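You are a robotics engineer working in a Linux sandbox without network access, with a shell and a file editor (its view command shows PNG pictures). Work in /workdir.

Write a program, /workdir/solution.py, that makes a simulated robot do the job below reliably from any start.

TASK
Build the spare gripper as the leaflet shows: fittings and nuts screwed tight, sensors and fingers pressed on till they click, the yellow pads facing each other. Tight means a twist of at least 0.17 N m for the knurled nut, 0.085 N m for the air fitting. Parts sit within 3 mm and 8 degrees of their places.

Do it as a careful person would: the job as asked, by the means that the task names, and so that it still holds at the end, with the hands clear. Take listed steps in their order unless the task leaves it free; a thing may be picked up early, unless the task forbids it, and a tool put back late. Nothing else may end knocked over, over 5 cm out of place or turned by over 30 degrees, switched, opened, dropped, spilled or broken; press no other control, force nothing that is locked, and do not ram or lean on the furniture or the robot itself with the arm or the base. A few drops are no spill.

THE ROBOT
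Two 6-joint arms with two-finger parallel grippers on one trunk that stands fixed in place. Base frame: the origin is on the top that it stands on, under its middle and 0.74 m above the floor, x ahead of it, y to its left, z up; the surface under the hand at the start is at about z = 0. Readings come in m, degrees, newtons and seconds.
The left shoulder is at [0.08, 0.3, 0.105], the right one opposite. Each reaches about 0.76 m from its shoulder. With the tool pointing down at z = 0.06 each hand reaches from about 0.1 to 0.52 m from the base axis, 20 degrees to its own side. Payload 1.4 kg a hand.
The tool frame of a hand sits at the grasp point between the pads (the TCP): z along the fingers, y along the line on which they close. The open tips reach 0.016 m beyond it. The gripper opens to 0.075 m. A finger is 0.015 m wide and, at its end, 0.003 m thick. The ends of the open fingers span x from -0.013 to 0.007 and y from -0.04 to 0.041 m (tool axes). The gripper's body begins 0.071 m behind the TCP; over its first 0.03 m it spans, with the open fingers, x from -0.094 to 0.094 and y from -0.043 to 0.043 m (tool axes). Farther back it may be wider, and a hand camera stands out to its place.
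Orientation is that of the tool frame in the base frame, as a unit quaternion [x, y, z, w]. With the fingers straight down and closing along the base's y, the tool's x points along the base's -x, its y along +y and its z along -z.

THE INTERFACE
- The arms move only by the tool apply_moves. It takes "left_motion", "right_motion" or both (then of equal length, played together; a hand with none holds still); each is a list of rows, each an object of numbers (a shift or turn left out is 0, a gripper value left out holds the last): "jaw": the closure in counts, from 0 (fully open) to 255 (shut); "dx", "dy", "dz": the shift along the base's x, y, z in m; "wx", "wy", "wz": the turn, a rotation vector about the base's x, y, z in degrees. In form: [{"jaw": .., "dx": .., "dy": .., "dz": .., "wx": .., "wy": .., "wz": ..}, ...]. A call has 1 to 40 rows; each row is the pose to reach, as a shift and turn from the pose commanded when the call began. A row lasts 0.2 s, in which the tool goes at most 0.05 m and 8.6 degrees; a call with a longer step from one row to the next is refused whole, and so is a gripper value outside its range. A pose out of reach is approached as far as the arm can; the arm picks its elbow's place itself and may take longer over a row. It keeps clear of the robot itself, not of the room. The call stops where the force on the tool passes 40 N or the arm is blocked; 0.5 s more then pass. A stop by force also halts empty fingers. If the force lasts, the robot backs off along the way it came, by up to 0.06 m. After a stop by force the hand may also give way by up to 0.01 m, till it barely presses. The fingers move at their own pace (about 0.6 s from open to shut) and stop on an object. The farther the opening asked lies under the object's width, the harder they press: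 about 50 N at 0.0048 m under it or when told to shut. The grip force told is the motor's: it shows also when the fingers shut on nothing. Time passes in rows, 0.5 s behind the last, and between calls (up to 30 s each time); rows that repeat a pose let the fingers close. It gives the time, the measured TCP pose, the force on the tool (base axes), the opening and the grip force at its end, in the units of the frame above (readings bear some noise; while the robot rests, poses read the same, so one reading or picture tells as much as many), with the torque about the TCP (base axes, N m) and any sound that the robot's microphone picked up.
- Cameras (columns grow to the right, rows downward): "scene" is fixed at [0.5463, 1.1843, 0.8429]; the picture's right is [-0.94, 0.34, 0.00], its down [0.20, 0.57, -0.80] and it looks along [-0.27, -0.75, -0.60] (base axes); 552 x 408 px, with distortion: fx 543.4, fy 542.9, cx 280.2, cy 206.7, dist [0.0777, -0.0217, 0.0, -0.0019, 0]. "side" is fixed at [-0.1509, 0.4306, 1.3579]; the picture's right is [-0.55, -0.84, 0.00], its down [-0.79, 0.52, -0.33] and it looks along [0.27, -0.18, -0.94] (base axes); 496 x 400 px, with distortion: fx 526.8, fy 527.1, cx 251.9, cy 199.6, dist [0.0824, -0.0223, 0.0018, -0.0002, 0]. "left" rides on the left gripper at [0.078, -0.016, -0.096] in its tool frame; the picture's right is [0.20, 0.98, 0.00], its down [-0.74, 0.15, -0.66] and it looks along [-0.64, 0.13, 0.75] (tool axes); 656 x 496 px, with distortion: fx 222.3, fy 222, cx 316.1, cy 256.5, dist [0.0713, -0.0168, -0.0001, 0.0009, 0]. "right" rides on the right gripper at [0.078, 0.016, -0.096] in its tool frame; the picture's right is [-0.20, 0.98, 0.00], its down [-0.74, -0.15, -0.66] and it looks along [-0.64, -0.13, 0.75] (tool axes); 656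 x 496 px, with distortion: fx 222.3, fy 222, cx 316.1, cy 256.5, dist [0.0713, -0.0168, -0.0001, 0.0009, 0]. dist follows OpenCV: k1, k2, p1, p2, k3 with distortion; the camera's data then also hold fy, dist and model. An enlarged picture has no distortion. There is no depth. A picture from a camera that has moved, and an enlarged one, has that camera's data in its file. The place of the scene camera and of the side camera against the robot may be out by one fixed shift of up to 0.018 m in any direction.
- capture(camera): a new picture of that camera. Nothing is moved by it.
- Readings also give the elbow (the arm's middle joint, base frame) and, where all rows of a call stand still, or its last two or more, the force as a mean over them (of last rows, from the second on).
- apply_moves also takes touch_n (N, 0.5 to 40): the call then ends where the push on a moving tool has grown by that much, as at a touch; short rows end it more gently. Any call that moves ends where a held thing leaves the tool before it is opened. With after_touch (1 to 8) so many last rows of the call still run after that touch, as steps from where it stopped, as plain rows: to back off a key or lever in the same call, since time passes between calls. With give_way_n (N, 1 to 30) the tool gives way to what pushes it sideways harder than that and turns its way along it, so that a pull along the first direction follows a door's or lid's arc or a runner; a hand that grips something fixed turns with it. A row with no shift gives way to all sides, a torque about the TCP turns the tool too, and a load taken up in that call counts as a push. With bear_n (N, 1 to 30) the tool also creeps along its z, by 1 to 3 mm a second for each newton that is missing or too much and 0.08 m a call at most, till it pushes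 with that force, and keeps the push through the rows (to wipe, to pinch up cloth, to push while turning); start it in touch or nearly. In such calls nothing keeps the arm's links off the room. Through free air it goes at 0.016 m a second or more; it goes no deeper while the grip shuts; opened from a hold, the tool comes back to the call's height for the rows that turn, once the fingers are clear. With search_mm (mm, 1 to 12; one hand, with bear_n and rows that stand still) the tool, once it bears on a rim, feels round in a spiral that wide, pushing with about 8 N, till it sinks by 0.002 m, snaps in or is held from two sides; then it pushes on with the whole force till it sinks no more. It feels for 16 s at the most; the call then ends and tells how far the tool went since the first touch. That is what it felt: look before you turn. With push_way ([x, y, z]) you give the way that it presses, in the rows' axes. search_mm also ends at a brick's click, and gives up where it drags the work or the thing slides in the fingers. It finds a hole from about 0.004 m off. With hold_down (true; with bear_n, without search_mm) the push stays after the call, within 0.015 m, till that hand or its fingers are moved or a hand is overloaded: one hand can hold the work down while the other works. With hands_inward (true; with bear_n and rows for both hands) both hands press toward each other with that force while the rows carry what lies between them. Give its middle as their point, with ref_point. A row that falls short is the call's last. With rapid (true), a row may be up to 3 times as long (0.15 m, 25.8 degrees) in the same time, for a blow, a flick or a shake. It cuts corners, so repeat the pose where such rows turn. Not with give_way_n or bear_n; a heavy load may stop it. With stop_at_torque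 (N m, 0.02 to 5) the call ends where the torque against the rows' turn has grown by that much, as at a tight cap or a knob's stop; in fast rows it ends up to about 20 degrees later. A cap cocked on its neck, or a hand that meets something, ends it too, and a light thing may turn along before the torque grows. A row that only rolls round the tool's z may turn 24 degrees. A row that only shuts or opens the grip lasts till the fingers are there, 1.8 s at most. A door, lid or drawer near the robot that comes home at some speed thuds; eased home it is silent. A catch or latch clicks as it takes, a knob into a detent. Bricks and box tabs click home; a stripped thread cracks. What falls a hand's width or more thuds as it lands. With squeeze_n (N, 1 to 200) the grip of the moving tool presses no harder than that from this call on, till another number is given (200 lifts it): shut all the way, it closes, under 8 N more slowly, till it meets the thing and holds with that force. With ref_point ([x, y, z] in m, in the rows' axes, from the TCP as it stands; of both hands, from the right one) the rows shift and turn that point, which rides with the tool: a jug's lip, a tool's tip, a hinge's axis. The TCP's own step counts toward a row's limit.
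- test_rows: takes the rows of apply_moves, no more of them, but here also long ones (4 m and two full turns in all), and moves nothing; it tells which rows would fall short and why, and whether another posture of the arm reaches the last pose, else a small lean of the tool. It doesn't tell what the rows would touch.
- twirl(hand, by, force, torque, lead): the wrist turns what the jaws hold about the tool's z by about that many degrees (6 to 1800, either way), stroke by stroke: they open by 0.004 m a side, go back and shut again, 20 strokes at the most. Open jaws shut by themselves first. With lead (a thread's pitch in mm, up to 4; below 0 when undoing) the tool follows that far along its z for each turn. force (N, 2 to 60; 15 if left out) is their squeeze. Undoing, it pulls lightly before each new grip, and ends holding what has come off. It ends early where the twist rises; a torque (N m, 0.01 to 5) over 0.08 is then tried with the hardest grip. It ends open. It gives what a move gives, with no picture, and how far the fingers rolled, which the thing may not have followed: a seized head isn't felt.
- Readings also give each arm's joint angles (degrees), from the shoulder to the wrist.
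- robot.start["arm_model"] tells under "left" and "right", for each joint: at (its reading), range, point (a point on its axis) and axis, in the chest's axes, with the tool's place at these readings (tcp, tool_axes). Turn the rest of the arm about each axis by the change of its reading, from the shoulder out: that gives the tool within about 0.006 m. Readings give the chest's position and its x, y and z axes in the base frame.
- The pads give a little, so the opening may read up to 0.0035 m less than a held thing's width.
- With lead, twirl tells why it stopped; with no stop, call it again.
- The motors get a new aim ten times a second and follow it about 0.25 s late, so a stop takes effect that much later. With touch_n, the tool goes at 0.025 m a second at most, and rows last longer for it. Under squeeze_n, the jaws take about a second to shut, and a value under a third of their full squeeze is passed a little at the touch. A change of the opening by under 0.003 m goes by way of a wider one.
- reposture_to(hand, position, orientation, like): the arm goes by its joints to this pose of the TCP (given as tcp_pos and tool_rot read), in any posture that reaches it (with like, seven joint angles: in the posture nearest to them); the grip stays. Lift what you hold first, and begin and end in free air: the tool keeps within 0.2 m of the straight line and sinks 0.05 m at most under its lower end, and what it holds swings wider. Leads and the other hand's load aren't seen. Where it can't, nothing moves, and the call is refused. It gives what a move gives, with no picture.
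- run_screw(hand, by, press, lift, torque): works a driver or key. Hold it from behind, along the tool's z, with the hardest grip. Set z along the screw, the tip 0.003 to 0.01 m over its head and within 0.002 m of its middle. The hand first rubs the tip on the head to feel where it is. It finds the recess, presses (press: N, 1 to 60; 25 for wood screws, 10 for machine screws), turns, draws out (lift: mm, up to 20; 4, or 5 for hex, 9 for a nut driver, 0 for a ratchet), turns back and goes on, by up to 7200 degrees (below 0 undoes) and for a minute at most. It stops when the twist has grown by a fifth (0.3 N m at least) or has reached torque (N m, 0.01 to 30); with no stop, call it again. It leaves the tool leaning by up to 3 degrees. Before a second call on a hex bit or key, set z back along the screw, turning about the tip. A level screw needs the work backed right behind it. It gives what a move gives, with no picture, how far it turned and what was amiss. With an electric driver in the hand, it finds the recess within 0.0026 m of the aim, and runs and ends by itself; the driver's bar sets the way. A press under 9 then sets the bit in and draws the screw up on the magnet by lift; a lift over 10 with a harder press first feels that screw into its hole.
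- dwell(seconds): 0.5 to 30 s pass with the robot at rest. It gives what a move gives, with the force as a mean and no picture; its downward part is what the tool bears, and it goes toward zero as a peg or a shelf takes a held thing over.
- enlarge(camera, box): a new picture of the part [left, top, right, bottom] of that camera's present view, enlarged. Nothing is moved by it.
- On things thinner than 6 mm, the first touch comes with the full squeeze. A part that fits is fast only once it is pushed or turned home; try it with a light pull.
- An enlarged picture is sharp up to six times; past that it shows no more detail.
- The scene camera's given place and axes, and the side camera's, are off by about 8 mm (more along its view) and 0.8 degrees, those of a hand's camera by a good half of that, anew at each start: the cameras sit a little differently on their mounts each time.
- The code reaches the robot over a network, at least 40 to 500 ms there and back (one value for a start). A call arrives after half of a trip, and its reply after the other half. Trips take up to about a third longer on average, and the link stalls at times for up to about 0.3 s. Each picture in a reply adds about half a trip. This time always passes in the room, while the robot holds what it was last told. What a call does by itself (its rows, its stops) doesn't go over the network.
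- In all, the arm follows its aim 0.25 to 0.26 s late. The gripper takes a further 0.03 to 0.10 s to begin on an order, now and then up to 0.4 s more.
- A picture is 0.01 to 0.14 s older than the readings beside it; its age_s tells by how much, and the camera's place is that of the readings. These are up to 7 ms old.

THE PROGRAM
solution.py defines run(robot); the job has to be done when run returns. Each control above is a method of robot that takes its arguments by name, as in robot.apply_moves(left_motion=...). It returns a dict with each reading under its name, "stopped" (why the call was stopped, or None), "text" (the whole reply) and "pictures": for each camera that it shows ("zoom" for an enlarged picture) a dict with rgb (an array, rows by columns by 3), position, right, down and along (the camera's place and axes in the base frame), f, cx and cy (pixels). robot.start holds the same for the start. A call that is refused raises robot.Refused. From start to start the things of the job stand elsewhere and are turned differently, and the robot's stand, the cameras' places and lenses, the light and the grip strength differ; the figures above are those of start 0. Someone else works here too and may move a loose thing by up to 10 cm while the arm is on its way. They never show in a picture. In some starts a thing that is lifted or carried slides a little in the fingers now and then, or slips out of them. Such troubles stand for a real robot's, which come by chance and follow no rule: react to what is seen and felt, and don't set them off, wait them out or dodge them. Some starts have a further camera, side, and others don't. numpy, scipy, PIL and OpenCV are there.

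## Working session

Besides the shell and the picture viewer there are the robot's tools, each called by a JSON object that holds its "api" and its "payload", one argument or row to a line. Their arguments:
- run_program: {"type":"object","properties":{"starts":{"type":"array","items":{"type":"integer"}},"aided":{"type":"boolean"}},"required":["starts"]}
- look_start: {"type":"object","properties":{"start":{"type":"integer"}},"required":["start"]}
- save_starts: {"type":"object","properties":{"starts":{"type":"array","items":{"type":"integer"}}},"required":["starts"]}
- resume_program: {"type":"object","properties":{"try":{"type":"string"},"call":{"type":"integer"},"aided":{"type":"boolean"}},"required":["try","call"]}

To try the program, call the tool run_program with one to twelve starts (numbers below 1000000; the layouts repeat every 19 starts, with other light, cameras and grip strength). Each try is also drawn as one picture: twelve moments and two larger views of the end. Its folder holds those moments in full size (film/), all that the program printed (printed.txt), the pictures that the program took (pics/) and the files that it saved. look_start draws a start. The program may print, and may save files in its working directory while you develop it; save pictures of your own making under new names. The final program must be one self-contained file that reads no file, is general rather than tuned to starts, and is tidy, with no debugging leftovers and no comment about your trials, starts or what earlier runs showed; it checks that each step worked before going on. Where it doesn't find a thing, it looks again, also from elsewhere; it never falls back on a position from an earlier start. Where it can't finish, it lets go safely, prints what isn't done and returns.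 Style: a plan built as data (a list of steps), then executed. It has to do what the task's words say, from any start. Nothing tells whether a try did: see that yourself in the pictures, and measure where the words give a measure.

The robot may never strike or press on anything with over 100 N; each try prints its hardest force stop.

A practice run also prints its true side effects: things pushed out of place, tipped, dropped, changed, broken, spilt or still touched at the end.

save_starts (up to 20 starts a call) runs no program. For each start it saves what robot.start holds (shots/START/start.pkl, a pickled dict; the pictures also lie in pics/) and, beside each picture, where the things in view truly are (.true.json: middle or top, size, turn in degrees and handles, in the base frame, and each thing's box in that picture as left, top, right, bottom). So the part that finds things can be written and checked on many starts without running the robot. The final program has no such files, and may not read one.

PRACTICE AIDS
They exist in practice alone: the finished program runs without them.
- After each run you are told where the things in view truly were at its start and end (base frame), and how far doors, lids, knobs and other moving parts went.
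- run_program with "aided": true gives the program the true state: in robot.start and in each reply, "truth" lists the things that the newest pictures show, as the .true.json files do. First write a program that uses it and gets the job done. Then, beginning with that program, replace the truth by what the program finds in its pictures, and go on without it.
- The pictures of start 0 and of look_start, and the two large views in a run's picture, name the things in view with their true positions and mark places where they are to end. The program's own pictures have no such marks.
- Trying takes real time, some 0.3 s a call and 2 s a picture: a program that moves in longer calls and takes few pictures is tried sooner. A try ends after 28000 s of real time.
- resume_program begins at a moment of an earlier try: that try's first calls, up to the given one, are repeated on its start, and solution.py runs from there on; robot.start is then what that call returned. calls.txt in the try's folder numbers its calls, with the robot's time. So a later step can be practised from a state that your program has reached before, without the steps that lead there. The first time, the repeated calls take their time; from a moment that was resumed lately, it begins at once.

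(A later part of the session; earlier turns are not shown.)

{"api": "run_program", "payload": {
  "starts": [100,101,102,103,104,105,106,107,108,109],
  "aided": true
}}

```text
start 100: the program ran to its end; ended at 530 s after 304 calls; force stops 0; side effects: none; picture: runs/025_start100/film.png
truly, at the start (base frame, m): gripper housing middle [0.381, 0.201, 0.03], turned 72.0 degrees; pinion middle [0.288, 0.37, 0.013], turned 158.0 degrees; gripper cover middle [0.457, 0.414, 0.016], turned -91.0 degrees; toothed jaw middle [0.212, 0.048, 0.018], turned 106.0 degrees; dowel pin middle [0.397, 0.018, 0.014], turned 152.0 degrees; toothed jaw middle [0.288, 0.445, 0.018], turned -133.0 degrees; dowel pin middle [0.489, -0.106, 0.014], turned 110.0 degrees; gripper finger middle [0.176, 0.326, 0.034], turned 69.0 degrees; knurled nut middle [0.342, -0.207, 0.009], turned 6.0 degrees; air fitting middle [0.26, -0.123, 0.018], turned -3.0 degrees; jaw sensor middle [0.453, 0.068, 0.024], turned 50.0 degrees; gripper finger middle [0.455, 0.551, 0.034], turned 121.0 degrees; knurled nut middle [0.336, 0.003, 0.009], turned 110.0 degrees; air fitting middle [0.3, -0.201, 0.018], turned -138.0 degrees; jaw sensor middle [0.323, -0.115, 0.024], turned -119.0 degrees; cover rest middle [0.457, 0.414, 0.006], turned -91.0 degrees
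truly, at the end (base frame, m): gripper housing middle [0.381, 0.201, 0.03], turned 72.0 degrees; pinion middle [0.288, 0.37, 0.013], turned 158.0 degrees; gripper cover middle [0.457, 0.414, 0.016], turned -91.0 degrees; toothed jaw middle [0.212, 0.048, 0.018], turned 106.0 degrees; dowel pin middle [0.397, 0.018, 0.014], turned 152.0 degrees; toothed jaw middle [0.288, 0.445, 0.018], turned -133.0 degrees; dowel pin middle [0.489, -0.106, 0.014], turned 110.0 degrees; gripper finger middle [0.176, 0.326, 0.034], turned 69.0 degrees; knurled nut middle [0.342, -0.207, 0.009], turned 6.0 degrees; air fitting middle [0.438, 0.209, 0.048], turned -84.0 degrees; jaw sensor middle [0.453, 0.068, 0.024], turned 50.0 degrees; gripper finger middle [0.455, 0.551, 0.034], turned 121.0 degrees; knurled nut middle [0.336, 0.003, 0.009], turned 110.0 degrees; air fitting middle [0.132, 0.042, 0.018], turned -45.0 degrees; jaw sensor middle [0.323, -0.115, 0.024], turned -119.0 degrees; heat sink middle [0.283, 0.658, 0.027], turned -86.0 degrees
second air fitting: the fitting isn't where it was
second air fitting: the fitting isn't where it was
failed second air fitting the fitting can't be found

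start 101: the program ran to its end; ended at 440 s after 260 calls; force stops 0; side effects: none; picture: runs/025_start101/film.png
truly, at the start (base frame, m): gripper housing middle [0.361, -0.192, 0.03], turned -102.0 degrees; pinion middle [0.163, -0.325, 0.013], turned -131.0 degrees; gripper cover middle [0.459, 0.065, 0.016], turned -98.0 degrees; toothed jaw middle [0.261, 0.024, 0.018], turned -87.0 degrees; dowel pin middle [0.448, -0.357, 0.014], turned 8.0 degrees; toothed jaw middle [0.248, 0.171, 0.018], turned -133.0 degrees; dowel pin middle [0.268, -0.331, 0.014], turned -38.0 degrees; gripper finger middle [0.059, -0.073, 0.034], turned 69.0 degrees; knurled nut middle [0.327, -0.381, 0.009], turned 153.0 degrees; air fitting middle [0.259, -0.408, 0.018], turned 170.0 degrees; jaw sensor middle [0.481, -0.411, 0.024], turned 3.0 degrees; gripper finger middle [0.172, -0.2, 0.034], turned -170.0 degrees; knurled nut middle [0.189, -0.455, 0.009], turned 101.0 degrees; air fitting middle [0.311, -0.522, 0.009], turned 111.0 degrees; jaw sensor middle [0.475, -0.231, 0.024], turned 174.0 degrees; yellow load plug middle [0.448, 0.297, 0.028], turned 0.0 degrees
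truly, at the end (base frame, m): gripper housing middle [0.361, -0.192, 0.03], turned -102.0 degrees; pinion middle [0.163, -0.325, 0.013], turned -131.0 degrees; gripper cover middle [0.459, 0.065, 0.016], turned -98.0 degrees; toothed jaw middle [0.261, 0.024, 0.018], turned -87.0 degrees; dowel pin middle [0.448, -0.357, 0.014], turned 8.0 degrees; toothed jaw middle [0.248, 0.171, 0.018], turned -133.0 degrees; dowel pin middle [0.268, -0.331, 0.014], turned -38.0 degrees; gripper finger middle [0.059, -0.073, 0.034], turned 69.0 degrees; knurled nut middle [0.327, -0.381, 0.009], turned 153.0 degrees; air fitting middle [0.305, -0.205, 0.048], turned -159.0 degrees; jaw sensor middle [0.481, -0.411, 0.024], turned 3.0 degrees; gripper finger middle [0.172, -0.2, 0.034], turned -170.0 degrees; knurled nut middle [0.189, -0.455, 0.009], turned 101.0 degrees; air fitting middle [0.176, 0.061, 0.009], turned -180.0 degrees; jaw sensor middle [0.475, -0.231, 0.024], turned 174.0 degrees; heat sink middle [0.283, 0.402, 0.027], turned -88.0 degrees
second air fitting: the fitting isn't where it was
second air fitting: the fitting isn't where it was
failed second air fitting the fitting can't be found

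start 102: the program ran to its end; ended at 267 s after 143 calls; force stops 0; side effects: gr fitting0 is still touched; picture: runs/025_start102/film.png
truly, at the start (base frame, m): gripper housing middle [0.303, 0.172, 0.03], turned 9.0 degrees; pinion middle [0.178, 0.269, 0.013], turned 168.0 degrees; gripper cover middle [0.374, 0.373, 0.016], turned -57.0 degrees; toothed jaw middle [0.335, 0.521, 0.018], turned 149.0 degrees; dowel pin middle [0.426, -0.043, 0.014], turned -70.0 degrees; toothed jaw middle [0.025, 0.444, 0.018], turned 54.0 degrees; dowel pin middle [0.194, 0.012, 0.014], turned -30.0 degrees; gripper finger middle [0.145, 0.414, 0.034], turned 139.0 degrees; knurled nut middle [0.157, 0.087, 0.009], turned 111.0 degrees; air fitting middle [0.475, -0.077, 0.018], turned 28.0 degrees; jaw sensor middle [0.368, -0.114, 0.024], turned 122.0 degrees; gripper finger middle [0.424, 0.555, 0.034], turned -133.0 degrees; knurled nut middle [0.259, 0.011, 0.009], turned -125.0 degrees; air fitting middle [0.14, -0.008, 0.018], turned 55.0 degrees; jaw sensor middle [0.207, -0.064, 0.024], turned 173.0 degrees; cover rest middle [0.374, 0.373, 0.006], turned -57.0 degrees
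truly, at the end (base frame, m): gripper housing middle [0.305, 0.176, 0.03], turned 10.0 degrees; pinion middle [0.178, 0.269, 0.013], turned 168.0 degrees; gripper cover middle [0.374, 0.373, 0.016], turned -57.0 degrees; toothed jaw middle [0.335, 0.521, 0.018], turned 149.0 degrees; toothed jaw middle [0.025, 0.444, 0.018], turned 54.0 degrees; dowel pin middle [0.194, 0.012, 0.014], turned -30.0 degrees; gripper finger middle [0.145, 0.414, 0.034], turned 139.0 degrees; knurled nut middle [0.157, 0.087, 0.009], turned 111.0 degrees; air fitting middle [0.289, 0.121, 0.052], turned -172.0 degrees; jaw sensor middle [0.368, -0.114, 0.024], turned 122.0 degrees; gripper finger middle [0.424, 0.555, 0.034], turned -133.0 degrees; knurled nut middle [0.259, 0.011, 0.009], turned -125.0 degrees; air fitting middle [0.338, 0.129, 0.048], turned 105.0 degrees; jaw sensor middle [0.207, -0.064, 0.024], turned 173.0 degrees; pin holder middle [0.353, -0.02, 0.013], turned -90.0 degrees; cover rest middle [0.374, 0.373, 0.006], turned -57.0 degrees
failed second air fitting row 1 steps farther than a row can; nothing moved

start 103: the program ran to its end; ended at 297 s after 185 calls; force stops 0; side effects: none; picture: runs/025_start103/film.png
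truly, at the start (base frame, m): gripper housing middle [0.177, -0.008, 0.03], turned 19.0 degrees; pinion middle [0.018, 0.08, 0.013], turned 46.0 degrees; gripper cover middle [0.37, 0.163, 0.016], turned -88.0 degrees; toothed jaw middle [0.339, -0.072, 0.018], turned -26.0 degrees; dowel pin middle [0.36, -0.38, 0.014], turned 11.0 degrees; toothed jaw middle [0.225, 0.324, 0.018], turned 79.0 degrees; dowel pin middle [0.34, -0.449, 0.014], turned 164.0 degrees; gripper finger middle [0.386, 0.312, 0.034], turned 69.0 degrees; knurled nut middle [0.214, -0.384, 0.009], turned 1.0 degrees; air fitting middle [0.369, -0.184, 0.018], turned -14.0 degrees; jaw sensor middle [0.393, -0.243, 0.024], turned 12.0 degrees; gripper finger middle [0.207, 0.23, 0.034], turned 97.0 degrees; knurled nut middle [0.235, -0.455, 0.009], turned -41.0 degrees; air fitting middle [0.071, -0.127, 0.018], turned -128.0 degrees; jaw sensor middle [0.323, -0.139, 0.024], turned -165.0 degrees; pin holder middle [0.303, -0.32, 0.013], turned -90.0 degrees
truly, at the end (base frame, m): gripper housing middle [0.174, -0.009, 0.03], turned 13.0 degrees; pinion middle [0.018, 0.08, 0.013], turned 46.0 degrees; gripper cover middle [0.37, 0.163, 0.016], turned -88.0 degrees; toothed jaw middle [0.339, -0.072, 0.018], turned -26.0 degrees; dowel pin middle [0.36, -0.38, 0.014], turned 11.0 degrees; toothed jaw middle [0.225, 0.324, 0.018], turned 79.0 degrees; dowel pin middle [0.34, -0.449, 0.014], turned 164.0 degrees; gripper finger middle [0.386, 0.312, 0.034], turned 69.0 degrees; knurled nut middle [0.214, -0.384, 0.009], turned 1.0 degrees; air fitting middle [0.211, -0.053, 0.048], turned 0.0 degrees; jaw sensor middle [0.393, -0.243, 0.024], turned 12.0 degrees; gripper finger middle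 [0.207, 0.23, 0.034], turned 97.0 degrees; knurled nut middle [0.235, -0.455, 0.009], turned -41.0 degrees; air fitting middle [0.162, -0.065, 0.048], turned -131.0 degrees; jaw sensor middle [0.323, -0.139, 0.024], turned -165.0 degrees; heat sink middle [0.183, 0.408, 0.027], turned -86.0 degrees
pinion: there is no clear way for the right arm
pinion: there is no clear way for the right arm
pinion: there is no clear way for the right arm
pinion: there is no clear way for the right arm
pinion: there is no clear way for the right arm
pinion: there is no clear way for the right arm
pinion: there is no clear way for the right arm
pinion: there is no clear way for the right arm
pinion: there is no clear way for the right arm
pinion: there is no clear way for the right arm
failed pinion the pinion went wrong too often

start 104: the program ran to its end; ended at 518 s after 344 calls; force stops 0; side effects: none; picture: runs/025_start104/film.png
truly, at the start (base frame, m): gripper housing middle [0.364, 0.103, 0.03], turned -93.0 degrees; pinion middle [0.369, -0.274, 0.013], turned 58.0 degrees; gripper cover middle [0.401, 0.362, 0.016], turned -95.0 degrees; toothed jaw middle [0.346, 0.511, 0.018], turned 176.0 degrees; dowel pin middle [0.497, -0.122, 0.014], turned -109.0 degrees; toothed jaw middle [0.412, -0.015, 0.018], turned -176.0 degrees; dowel pin middle [0.507, -0.268, 0.014], turned 34.0 degrees; gripper finger middle [0.227, 0.083, 0.034], turned 18.0 degrees; knurled nut middle [0.499, -0.184, 0.009], turned -147.0 degrees; air fitting middle [0.287, -0.194, 0.018], turned -111.0 degrees; jaw sensor middle [0.121, -0.167, 0.024], turned 65.0 degrees; gripper finger middle [0.247, 0.234, 0.034], turned 152.0 degrees; knurled nut middle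 [0.274, -0.044, 0.009], turned -62.0 degrees; air fitting middle [0.37, -0.323, 0.018], turned 24.0 degrees; jaw sensor middle [0.204, -0.126, 0.024], turned -143.0 degrees; cover rest middle [0.401, 0.362, 0.006], turned -95.0 degrees
truly, at the end (base frame, m): gripper housing middle [0.363, 0.101, 0.03], turned -92.0 degrees; pinion middle [0.369, -0.274, 0.013], turned 58.0 degrees; gripper cover middle [0.401, 0.362, 0.016], turned -95.0 degrees; toothed jaw middle [0.346, 0.511, 0.018], turned 176.0 degrees; dowel pin middle [0.497, -0.122, 0.014], turned -109.0 degrees; toothed jaw middle [0.412, -0.015, 0.018], turned -176.0 degrees; dowel pin middle [0.507, -0.268, 0.014], turned 34.0 degrees; gripper finger middle [0.227, 0.083, 0.034], turned 18.0 degrees; knurled nut middle [0.499, -0.184, 0.009], turned -147.0 degrees; air fitting middle [0.31, 0.078, 0.048], turned 46.0 degrees; jaw sensor middle [0.121, -0.167, 0.024], turned 65.0 degrees; gripper finger middle [0.247, 0.234, 0.034], turned 152.0 degrees; knurled nut middle [0.274, -0.044, 0.009], turned -62.0 degrees; air fitting middle [0.37, -0.323, 0.018], turned 24.0 degrees; jaw sensor middle [0.204, -0.126, 0.024], turned -143.0 degrees; heat sink middle [0.283, 0.558, 0.027], turned -86.0 degrees
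first air fitting: the fitting isn't where it was
second air fitting: the fitting isn't where it was
failed second air fitting the fitting can't be found

start 105: the program ran to its end; ended at 242 s after 166 calls; force stops 0; side effects: none; picture: runs/025_start105/film.png
truly, at the start (base frame, m): gripper housing middle [0.25, 0.297, 0.03], turned -21.0 degrees; pinion middle [0.232, -0.171, 0.013], turned -14.0 degrees; gripper cover middle [0.428, 0.441, 0.016], turned -82.0 degrees; toothed jaw middle [0.325, 0.569, 0.018], turned -22.0 degrees; dowel pin middle [0.334, -0.089, 0.014], turned 171.0 degrees; toothed jaw middle [0.124, 0.45, 0.018], turned -20.0 degrees; dowel pin middle [0.344, -0.155, 0.014], turned 137.0 degrees; gripper finger middle [0.111, 0.565, 0.034], turned -169.0 degrees; knurled nut middle [0.206, -0.037, 0.009], turned -169.0 degrees; air fitting middle [0.182, 0.041, 0.018], turned 19.0 degrees; jaw sensor middle [0.477, -0.066, 0.024], turned 144.0 degrees; gripper finger middle [0.509, 0.436, 0.034], turned -19.0 degrees; knurled nut middle [0.306, 0.033, 0.009], turned -175.0 degrees; air fitting middle [0.259, -0.015, 0.018], turned -173.0 degrees; jaw sensor middle [0.205, -0.213, 0.024], turned 174.0 degrees; cover rest middle [0.428, 0.441, 0.006], turned -82.0 degrees
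truly, at the end (base frame, m): gripper housing middle [0.25, 0.297, 0.03], turned -21.0 degrees; pinion middle [0.232, -0.171, 0.013], turned -14.0 degrees; gripper cover middle [0.428, 0.441, 0.016], turned -82.0 degrees; toothed jaw middle [0.325, 0.569, 0.018], turned -22.0 degrees; dowel pin middle [0.334, -0.089, 0.014], turned 171.0 degrees; toothed jaw middle [0.124, 0.45, 0.018], turned -20.0 degrees; dowel pin middle [0.344, -0.155, 0.014], turned 137.0 degrees; gripper finger middle [0.111, 0.565, 0.034], turned -169.0 degrees; knurled nut middle [0.206, -0.037, 0.009], turned -169.0 degrees; air fitting middle [0.182, 0.041, 0.018], turned 19.0 degrees; jaw sensor middle [0.477, -0.066, 0.024], turned 144.0 degrees; gripper finger middle [0.509, 0.436, 0.034], turned -19.0 degrees; knurled nut middle [0.306, 0.033, 0.009], turned -175.0 degrees; air fitting middle [0.277, 0.259, 0.047], turned 66.0 degrees; jaw sensor middle [0.205, -0.213, 0.024], turned 174.0 degrees; cover rest middle [0.428, 0.441, 0.006], turned -82.0 degrees
first air fitting: the fingers have missed the fitting
first air fitting: the fingers have missed the fitting
first air fitting: the fingers have missed the fitting
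first air fitting: the fingers have missed the fitting
first air fitting: the fingers have missed the fitting
first air fitting: the fingers have missed the fitting
first air fitting: the fingers have missed the fitting
first air fitting: the fingers have missed the fitting
first air fitting: the fingers have missed the fitting
first air fitting: the fingers have missed the fitting
failed first air fitting the first air fitting went wrong too often

start 106: the program ran to its end; ended at 829 s after 547 calls; force stops 0; side effects: none; picture: runs/025_start106/film.png
truly, at the start (base frame, m): gripper housing middle [0.314, 0.106, 0.03], turned -81.0 degrees; pinion middle [0.494, 0.174, 0.013], turned -143.0 degrees; gripper cover middle [0.452, 0.291, 0.016], turned -84.0 degrees; toothed jaw middle [0.315, 0.308, 0.018], turned 94.0 degrees; dowel pin middle [0.497, -0.028, 0.014], turned 45.0 degrees; toothed jaw middle [0.444, 0.437, 0.018], turned 78.0 degrees; dowel pin middle [0.207, 0.037, 0.014], turned 12.0 degrees; gripper finger middle [0.2, 0.481, 0.034], turned -65.0 degrees; knurled nut middle [0.259, -0.02, 0.009], turned 114.0 degrees; air fitting middle [0.46, 0.08, 0.018], turned -64.0 degrees; jaw sensor middle [0.363, -0.045, 0.024], turned 138.0 degrees; gripper finger middle [0.148, 0.358, 0.034], turned 158.0 degrees; knurled nut middle [0.445, -0.302, 0.009], turned -168.0 degrees; air fitting middle [0.17, -0.08, 0.018], turned -86.0 degrees; jaw sensor middle [0.119, -0.185, 0.024], turned -43.0 degrees; cover rest middle [0.452, 0.291, 0.006], turned -84.0 degrees
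truly, at the end (base frame, m): gripper housing middle [0.313, 0.107, 0.03], turned -83.0 degrees; pinion middle [0.315, 0.108, 0.039], turned -122.0 degrees; gripper cover middle [0.315, 0.108, 0.042], turned -83.0 degrees; toothed jaw middle [0.334, 0.099, 0.044], turned 97.0 degrees; dowel pin middle [0.324, 0.18, 0.04], turned 68.0 degrees; toothed jaw middle [0.297, 0.115, 0.044], turned -83.0 degrees; dowel pin middle [0.306, 0.035, 0.04], turned 20.0 degrees; gripper finger middle [0.2, 0.481, 0.034], turned -65.0 degrees; knurled nut middle [0.379, 0.037, 0.009], turned 165.0 degrees; air fitting middle [0.258, 0.126, 0.048], turned 29.0 degrees; jaw sensor middle [0.363, -0.045, 0.024], turned 138.0 degrees; gripper finger middle [0.148, 0.358, 0.034], turned 158.0 degrees; knurled nut middle [0.445, -0.302, 0.009], turned -168.0 degrees; air fitting middle [0.265, 0.076, 0.048], turned -67.0 degrees; jaw sensor middle [0.119, -0.185, 0.024], turned -43.0 degrees; pin holder middle [0.403, -0.17, 0.013], turned -90.0 degrees
second dowel pin: the dowel isn't where it was
first knurled nut: the fingers have missed the nut
first knurled nut: the fingers have missed the nut
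first knurled nut: the fingers have missed the nut
first knurled nut: the fingers have missed the nut
first knurled nut: the fingers have missed the nut
first knurled nut: the fingers have missed the nut
first knurled nut: the fingers have missed the nut
first knurled nut: the fingers have missed the nut
first knurled nut: the fingers have missed the nut
first knurled nut: the fingers have missed the nut
failed first knurled nut the first knurled nut went wrong too often

start 107: the program ran to its end; ended at 859 s after 547 calls; force stops 0; side effects: none; picture: runs/025_start107/film.png
truly, at the start (base frame, m): gripper housing middle [0.352, 0.186, 0.03], turned -79.0 degrees; pinion middle [0.339, 0.024, 0.013], turned -92.0 degrees; gripper cover middle [0.426, 0.453, 0.016], turned -95.0 degrees; toothed jaw middle [0.32, 0.533, 0.018], turned 176.0 degrees; dowel pin middle [0.409, -0.18, 0.014], turned -163.0 degrees; toothed jaw middle [0.289, 0.374, 0.018], turned 116.0 degrees; dowel pin middle [0.278, -0.193, 0.014], turned -32.0 degrees; gripper finger middle [0.183, 0.353, 0.034], turned -1.0 degrees; knurled nut middle [0.196, -0.101, 0.009], turned -173.0 degrees; air fitting middle [0.208, 0.004, 0.018], turned -145.0 degrees; jaw sensor middle [0.484, 0.123, 0.024], turned 72.0 degrees; gripper finger middle [0.462, 0.309, 0.034], turned -2.0 degrees; knurled nut middle [0.145, 0.005, 0.009], turned -121.0 degrees; air fitting middle [0.463, -0.097, 0.018], turned -36.0 degrees; jaw sensor middle [0.262, -0.079, 0.024], turned 21.0 degrees; cover rest middle [0.426, 0.453, 0.006], turned -95.0 degrees
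truly, at the end (base frame, m): gripper housing middle [0.352, 0.186, 0.03], turned -78.0 degrees; pinion middle [0.354, 0.186, 0.039], turned -123.0 degrees; gripper cover middle [0.426, 0.453, 0.016], turned -95.0 degrees; toothed jaw middle [0.374, 0.177, 0.044], turned 102.0 degrees; dowel pin middle [0.351, 0.113, 0.04], turned 119.0 degrees; toothed jaw middle [0.335, 0.193, 0.044], turned -78.0 degrees; dowel pin middle [0.278, -0.205, 0.005], turned 2.0 degrees; gripper finger middle [0.183, 0.353, 0.034], turned -1.0 degrees; knurled nut middle [0.196, -0.101, 0.009], turned -173.0 degrees; air fitting middle [0.306, 0.151, 0.048], turned -147.0 degrees; jaw sensor middle [0.484, 0.123, 0.024], turned 72.0 degrees; gripper finger middle [0.462, 0.309, 0.034], turned -2.0 degrees; knurled nut middle [0.145, 0.005, 0.009], turned -121.0 degrees; air fitting middle [0.296, 0.2, 0.048], turned -173.0 degrees; jaw sensor middle [0.262, -0.079, 0.024], turned 21.0 degrees; heat sink middle [0.283, 0.658, 0.027], turned -86.0 degrees
second air fitting: the fitting isn't where it was
first dowel pin: the fingers have missed the dowel
first dowel pin: the dowel isn't where it was
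second dowel pin: the dowel isn't where it was
failed second dowel pin the dowel can't be found

start 108: the program ran to its end; ended at 497 s after 238 calls; force stops 0; side effects: none; picture: runs/025_start108/film.png
truly, at the start (base frame, m): gripper housing middle [0.264, 0.083, 0.03], turned -39.0 degrees; pinion middle [0.443, 0.097, 0.013], turned -124.0 degrees; gripper cover middle [0.433, 0.34, 0.016], turned -61.0 degrees; toothed jaw middle [0.315, 0.447, 0.018], turned -59.0 degrees; dowel pin middle [0.207, -0.255, 0.014], turned -11.0 degrees; toothed jaw middle [0.303, 0.342, 0.018], turned -135.0 degrees; dowel pin middle [0.255, -0.236, 0.014], turned -41.0 degrees; gripper finger middle [0.539, 0.423, 0.034], turned -178.0 degrees; knurled nut middle [0.253, -0.34, 0.009], turned 8.0 degrees; air fitting middle [0.513, 0.119, 0.018], turned 16.0 degrees; jaw sensor middle [0.506, 0.024, 0.024], turned -82.0 degrees; gripper finger middle [0.453, 0.21, 0.034], turned -143.0 degrees; knurled nut middle [0.471, -0.322, 0.009], turned -6.0 degrees; air fitting middle [0.27, -0.109, 0.018], turned 152.0 degrees; jaw sensor middle [0.435, -0.077, 0.024], turned 64.0 degrees; cover rest middle [0.433, 0.34, 0.006], turned -61.0 degrees
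truly, at the end (base frame, m): gripper housing middle [0.262, 0.082, 0.03], turned -42.0 degrees; pinion middle [0.443, 0.097, 0.013], turned -124.0 degrees; gripper cover middle [0.433, 0.34, 0.016], turned -61.0 degrees; toothed jaw middle [0.315, 0.447, 0.018], turned -59.0 degrees; dowel pin middle [0.207, -0.255, 0.014], turned -11.0 degrees; toothed jaw middle [0.303, 0.342, 0.018], turned -135.0 degrees; dowel pin middle [0.255, -0.236, 0.014], turned -41.0 degrees; gripper finger middle [0.539, 0.423, 0.034], turned -178.0 degrees; knurled nut middle [0.253, -0.34, 0.009], turned 8.0 degrees; air fitting middle [0.513, 0.119, 0.018], turned 16.0 degrees; jaw sensor middle [0.506, 0.024, 0.024], turned -82.0 degrees; gripper finger middle [0.453, 0.21, 0.034], turned -143.0 degrees; knurled nut middle [0.471, -0.322, 0.009], turned -6.0 degrees; air fitting middle [0.246, 0.027, 0.048], turned 162.0 degrees; jaw sensor middle [0.435, -0.077, 0.024], turned 64.0 degrees; heat sink middle [0.283, 0.558, 0.027], turned -86.0 degrees
second air fitting: the fitting isn't where it was
failed second air fitting the fitting can't be found

start 109: the program ran to its end; ended at 1072 s after 786 calls; force stops 0; side effects: none; picture: runs/025_start109/film.png
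truly, at the start (base frame, m): gripper housing middle [0.287, 0.223, 0.03], turned -96.0 degrees; pinion middle [0.408, -0.032, 0.013], turned 31.0 degrees; gripper cover middle [0.269, 0.44, 0.016], turned -68.0 degrees; toothed jaw middle [0.36, 0.069, 0.018], turned 11.0 degrees; dowel pin middle [0.086, 0.038, 0.014], turned -41.0 degrees; toothed jaw middle [0.144, 0.136, 0.018], turned -98.0 degrees; dowel pin middle [0.417, 0.211, 0.014], turned -122.0 degrees; gripper finger middle [-0.003, 0.42, 0.034], turned 105.0 degrees; knurled nut middle [0.246, 0.065, 0.009], turned 128.0 degrees; air fitting middle [0.128, -0.01, 0.018], turned 13.0 degrees; jaw sensor middle [0.365, -0.218, 0.024], turned -9.0 degrees; gripper finger middle [0.134, 0.542, 0.034], turned 94.0 degrees; knurled nut middle [0.058, 0.159, 0.009], turned -67.0 degrees; air fitting middle [0.201, 0.069, 0.018], turned 8.0 degrees; jaw sensor middle [0.12, 0.037, 0.024], turned -155.0 degrees; cover rest middle [0.269, 0.44, 0.006], turned -68.0 degrees
truly, at the end (base frame, m): gripper housing middle [0.289, 0.223, 0.03], turned -95.0 degrees; pinion middle [0.291, 0.223, 0.039], turned 70.0 degrees; gripper cover middle [0.291, 0.222, 0.042], turned 85.0 degrees; toothed jaw middle [0.308, 0.211, 0.044], turned 85.0 degrees; dowel pin middle [0.316, 0.291, 0.04], turned 45.0 degrees; toothed jaw middle [0.275, 0.234, 0.044], turned -95.0 degrees; dowel pin middle [0.267, 0.154, 0.04], turned -52.0 degrees; gripper finger middle [0.296, 0.187, 0.082], turned 85.0 degrees; knurled nut middle [0.299, 0.15, 0.055], turned 159.0 degrees; air fitting middle [0.24, 0.252, 0.048], turned 43.0 degrees; jaw sensor middle [0.346, 0.242, 0.044], turned 120.0 degrees; gripper finger middle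 [0.287, 0.258, 0.082], turned -95.0 degrees; knurled nut middle [0.284, 0.294, 0.055], turned -68.0 degrees; air fitting middle [0.235, 0.203, 0.048], turned -32.0 degrees; jaw sensor middle [0.341, 0.193, 0.044], turned -116.0 degrees; cover rest middle [0.269, 0.44, 0.006], turned -68.0 degrees
second sensor: the sensor isn't where it was
done
```

```bash
cd /workdir && wc -l $(cat modules.txt) debug.py x5.py && cat x5.py && cat lg.sh mk.py
```

```text
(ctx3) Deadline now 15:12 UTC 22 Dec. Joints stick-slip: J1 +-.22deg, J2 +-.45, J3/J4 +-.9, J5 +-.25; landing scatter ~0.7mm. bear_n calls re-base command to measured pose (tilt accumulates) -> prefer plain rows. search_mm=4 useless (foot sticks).
Fitting in 009 was just on the rim (1.5-2mm off: vision bias along line of sight from model scale). TOP=38.
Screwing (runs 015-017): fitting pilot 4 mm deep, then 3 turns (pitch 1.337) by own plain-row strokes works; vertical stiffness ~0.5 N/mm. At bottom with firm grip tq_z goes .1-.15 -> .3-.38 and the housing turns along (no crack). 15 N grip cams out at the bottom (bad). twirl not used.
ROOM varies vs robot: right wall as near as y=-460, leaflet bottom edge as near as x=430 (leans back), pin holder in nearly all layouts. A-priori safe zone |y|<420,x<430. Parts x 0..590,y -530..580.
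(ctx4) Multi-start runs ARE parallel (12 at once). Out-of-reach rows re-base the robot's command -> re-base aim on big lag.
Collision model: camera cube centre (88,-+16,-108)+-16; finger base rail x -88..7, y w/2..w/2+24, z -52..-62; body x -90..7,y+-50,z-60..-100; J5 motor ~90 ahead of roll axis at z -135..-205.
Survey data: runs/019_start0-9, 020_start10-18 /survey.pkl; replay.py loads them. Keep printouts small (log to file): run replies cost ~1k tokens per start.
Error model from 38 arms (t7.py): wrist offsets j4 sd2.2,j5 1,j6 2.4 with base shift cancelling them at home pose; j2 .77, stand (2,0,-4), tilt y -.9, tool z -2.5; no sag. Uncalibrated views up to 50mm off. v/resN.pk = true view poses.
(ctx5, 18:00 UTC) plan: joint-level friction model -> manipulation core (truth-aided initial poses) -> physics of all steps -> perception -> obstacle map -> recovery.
    66 geo.py
   261 vis.py
   103 shapes.py
   205 sight.py
   180 kinds.py
    76 arm.py
   203 hand.py
   164 room.py
   143 find.py
    98 route.py
    24 plan.py
   335 work.py
    65 debug.py
    10 x5.py
  1933 total
def steps(B,which):
    for i in which:
        step=PLAN[i]; checkpoint(B,str(i)); say('=====',step.name,f'cpu {time.process_time():.0f}')
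        try: B.carry_out(step)
        except Exception as e:
            say('FAILED',traceback.format_exc()[-900:]); print('failed',step.name,e); return
    for h in B.room.hands: B.room.park(h)
    say('DONE',f'cpu {time.process_time():.0f}'); print('done')
def run(robot):
    robot=begin(robot); B=Builder(robot); B.finder.survey(); steps(B,range(14))
#!/bin/bash
# lg.sh RUN_startN [pattern]
grep -E "${2:-=====|try|IN |TRUE|stroke|press|FAILED|Trouble|Lost|Dropped|Error|route}" runs/$1/log.txt | sed -E 's/ +/ /g; s/\[ /[/g; s/ \]/]/g' | cut -c1-${3:-210}
#!/usr/bin/env python3
import sys,re
mods=open('/workdir/modules.txt').read().split()
src=''
for f in mods+['debug.py']+sys.argv[1:]:
    t=open('/workdir/'+f).read(); t=re.sub(r'^from (%s) import \*\n'%'|'.join(m[:-3] for m in mods),'',t,flags=re.M); src+=t+'\n\n'
open('/workdir/solution.py','w').write(src); compile(src,'s','exec')
```

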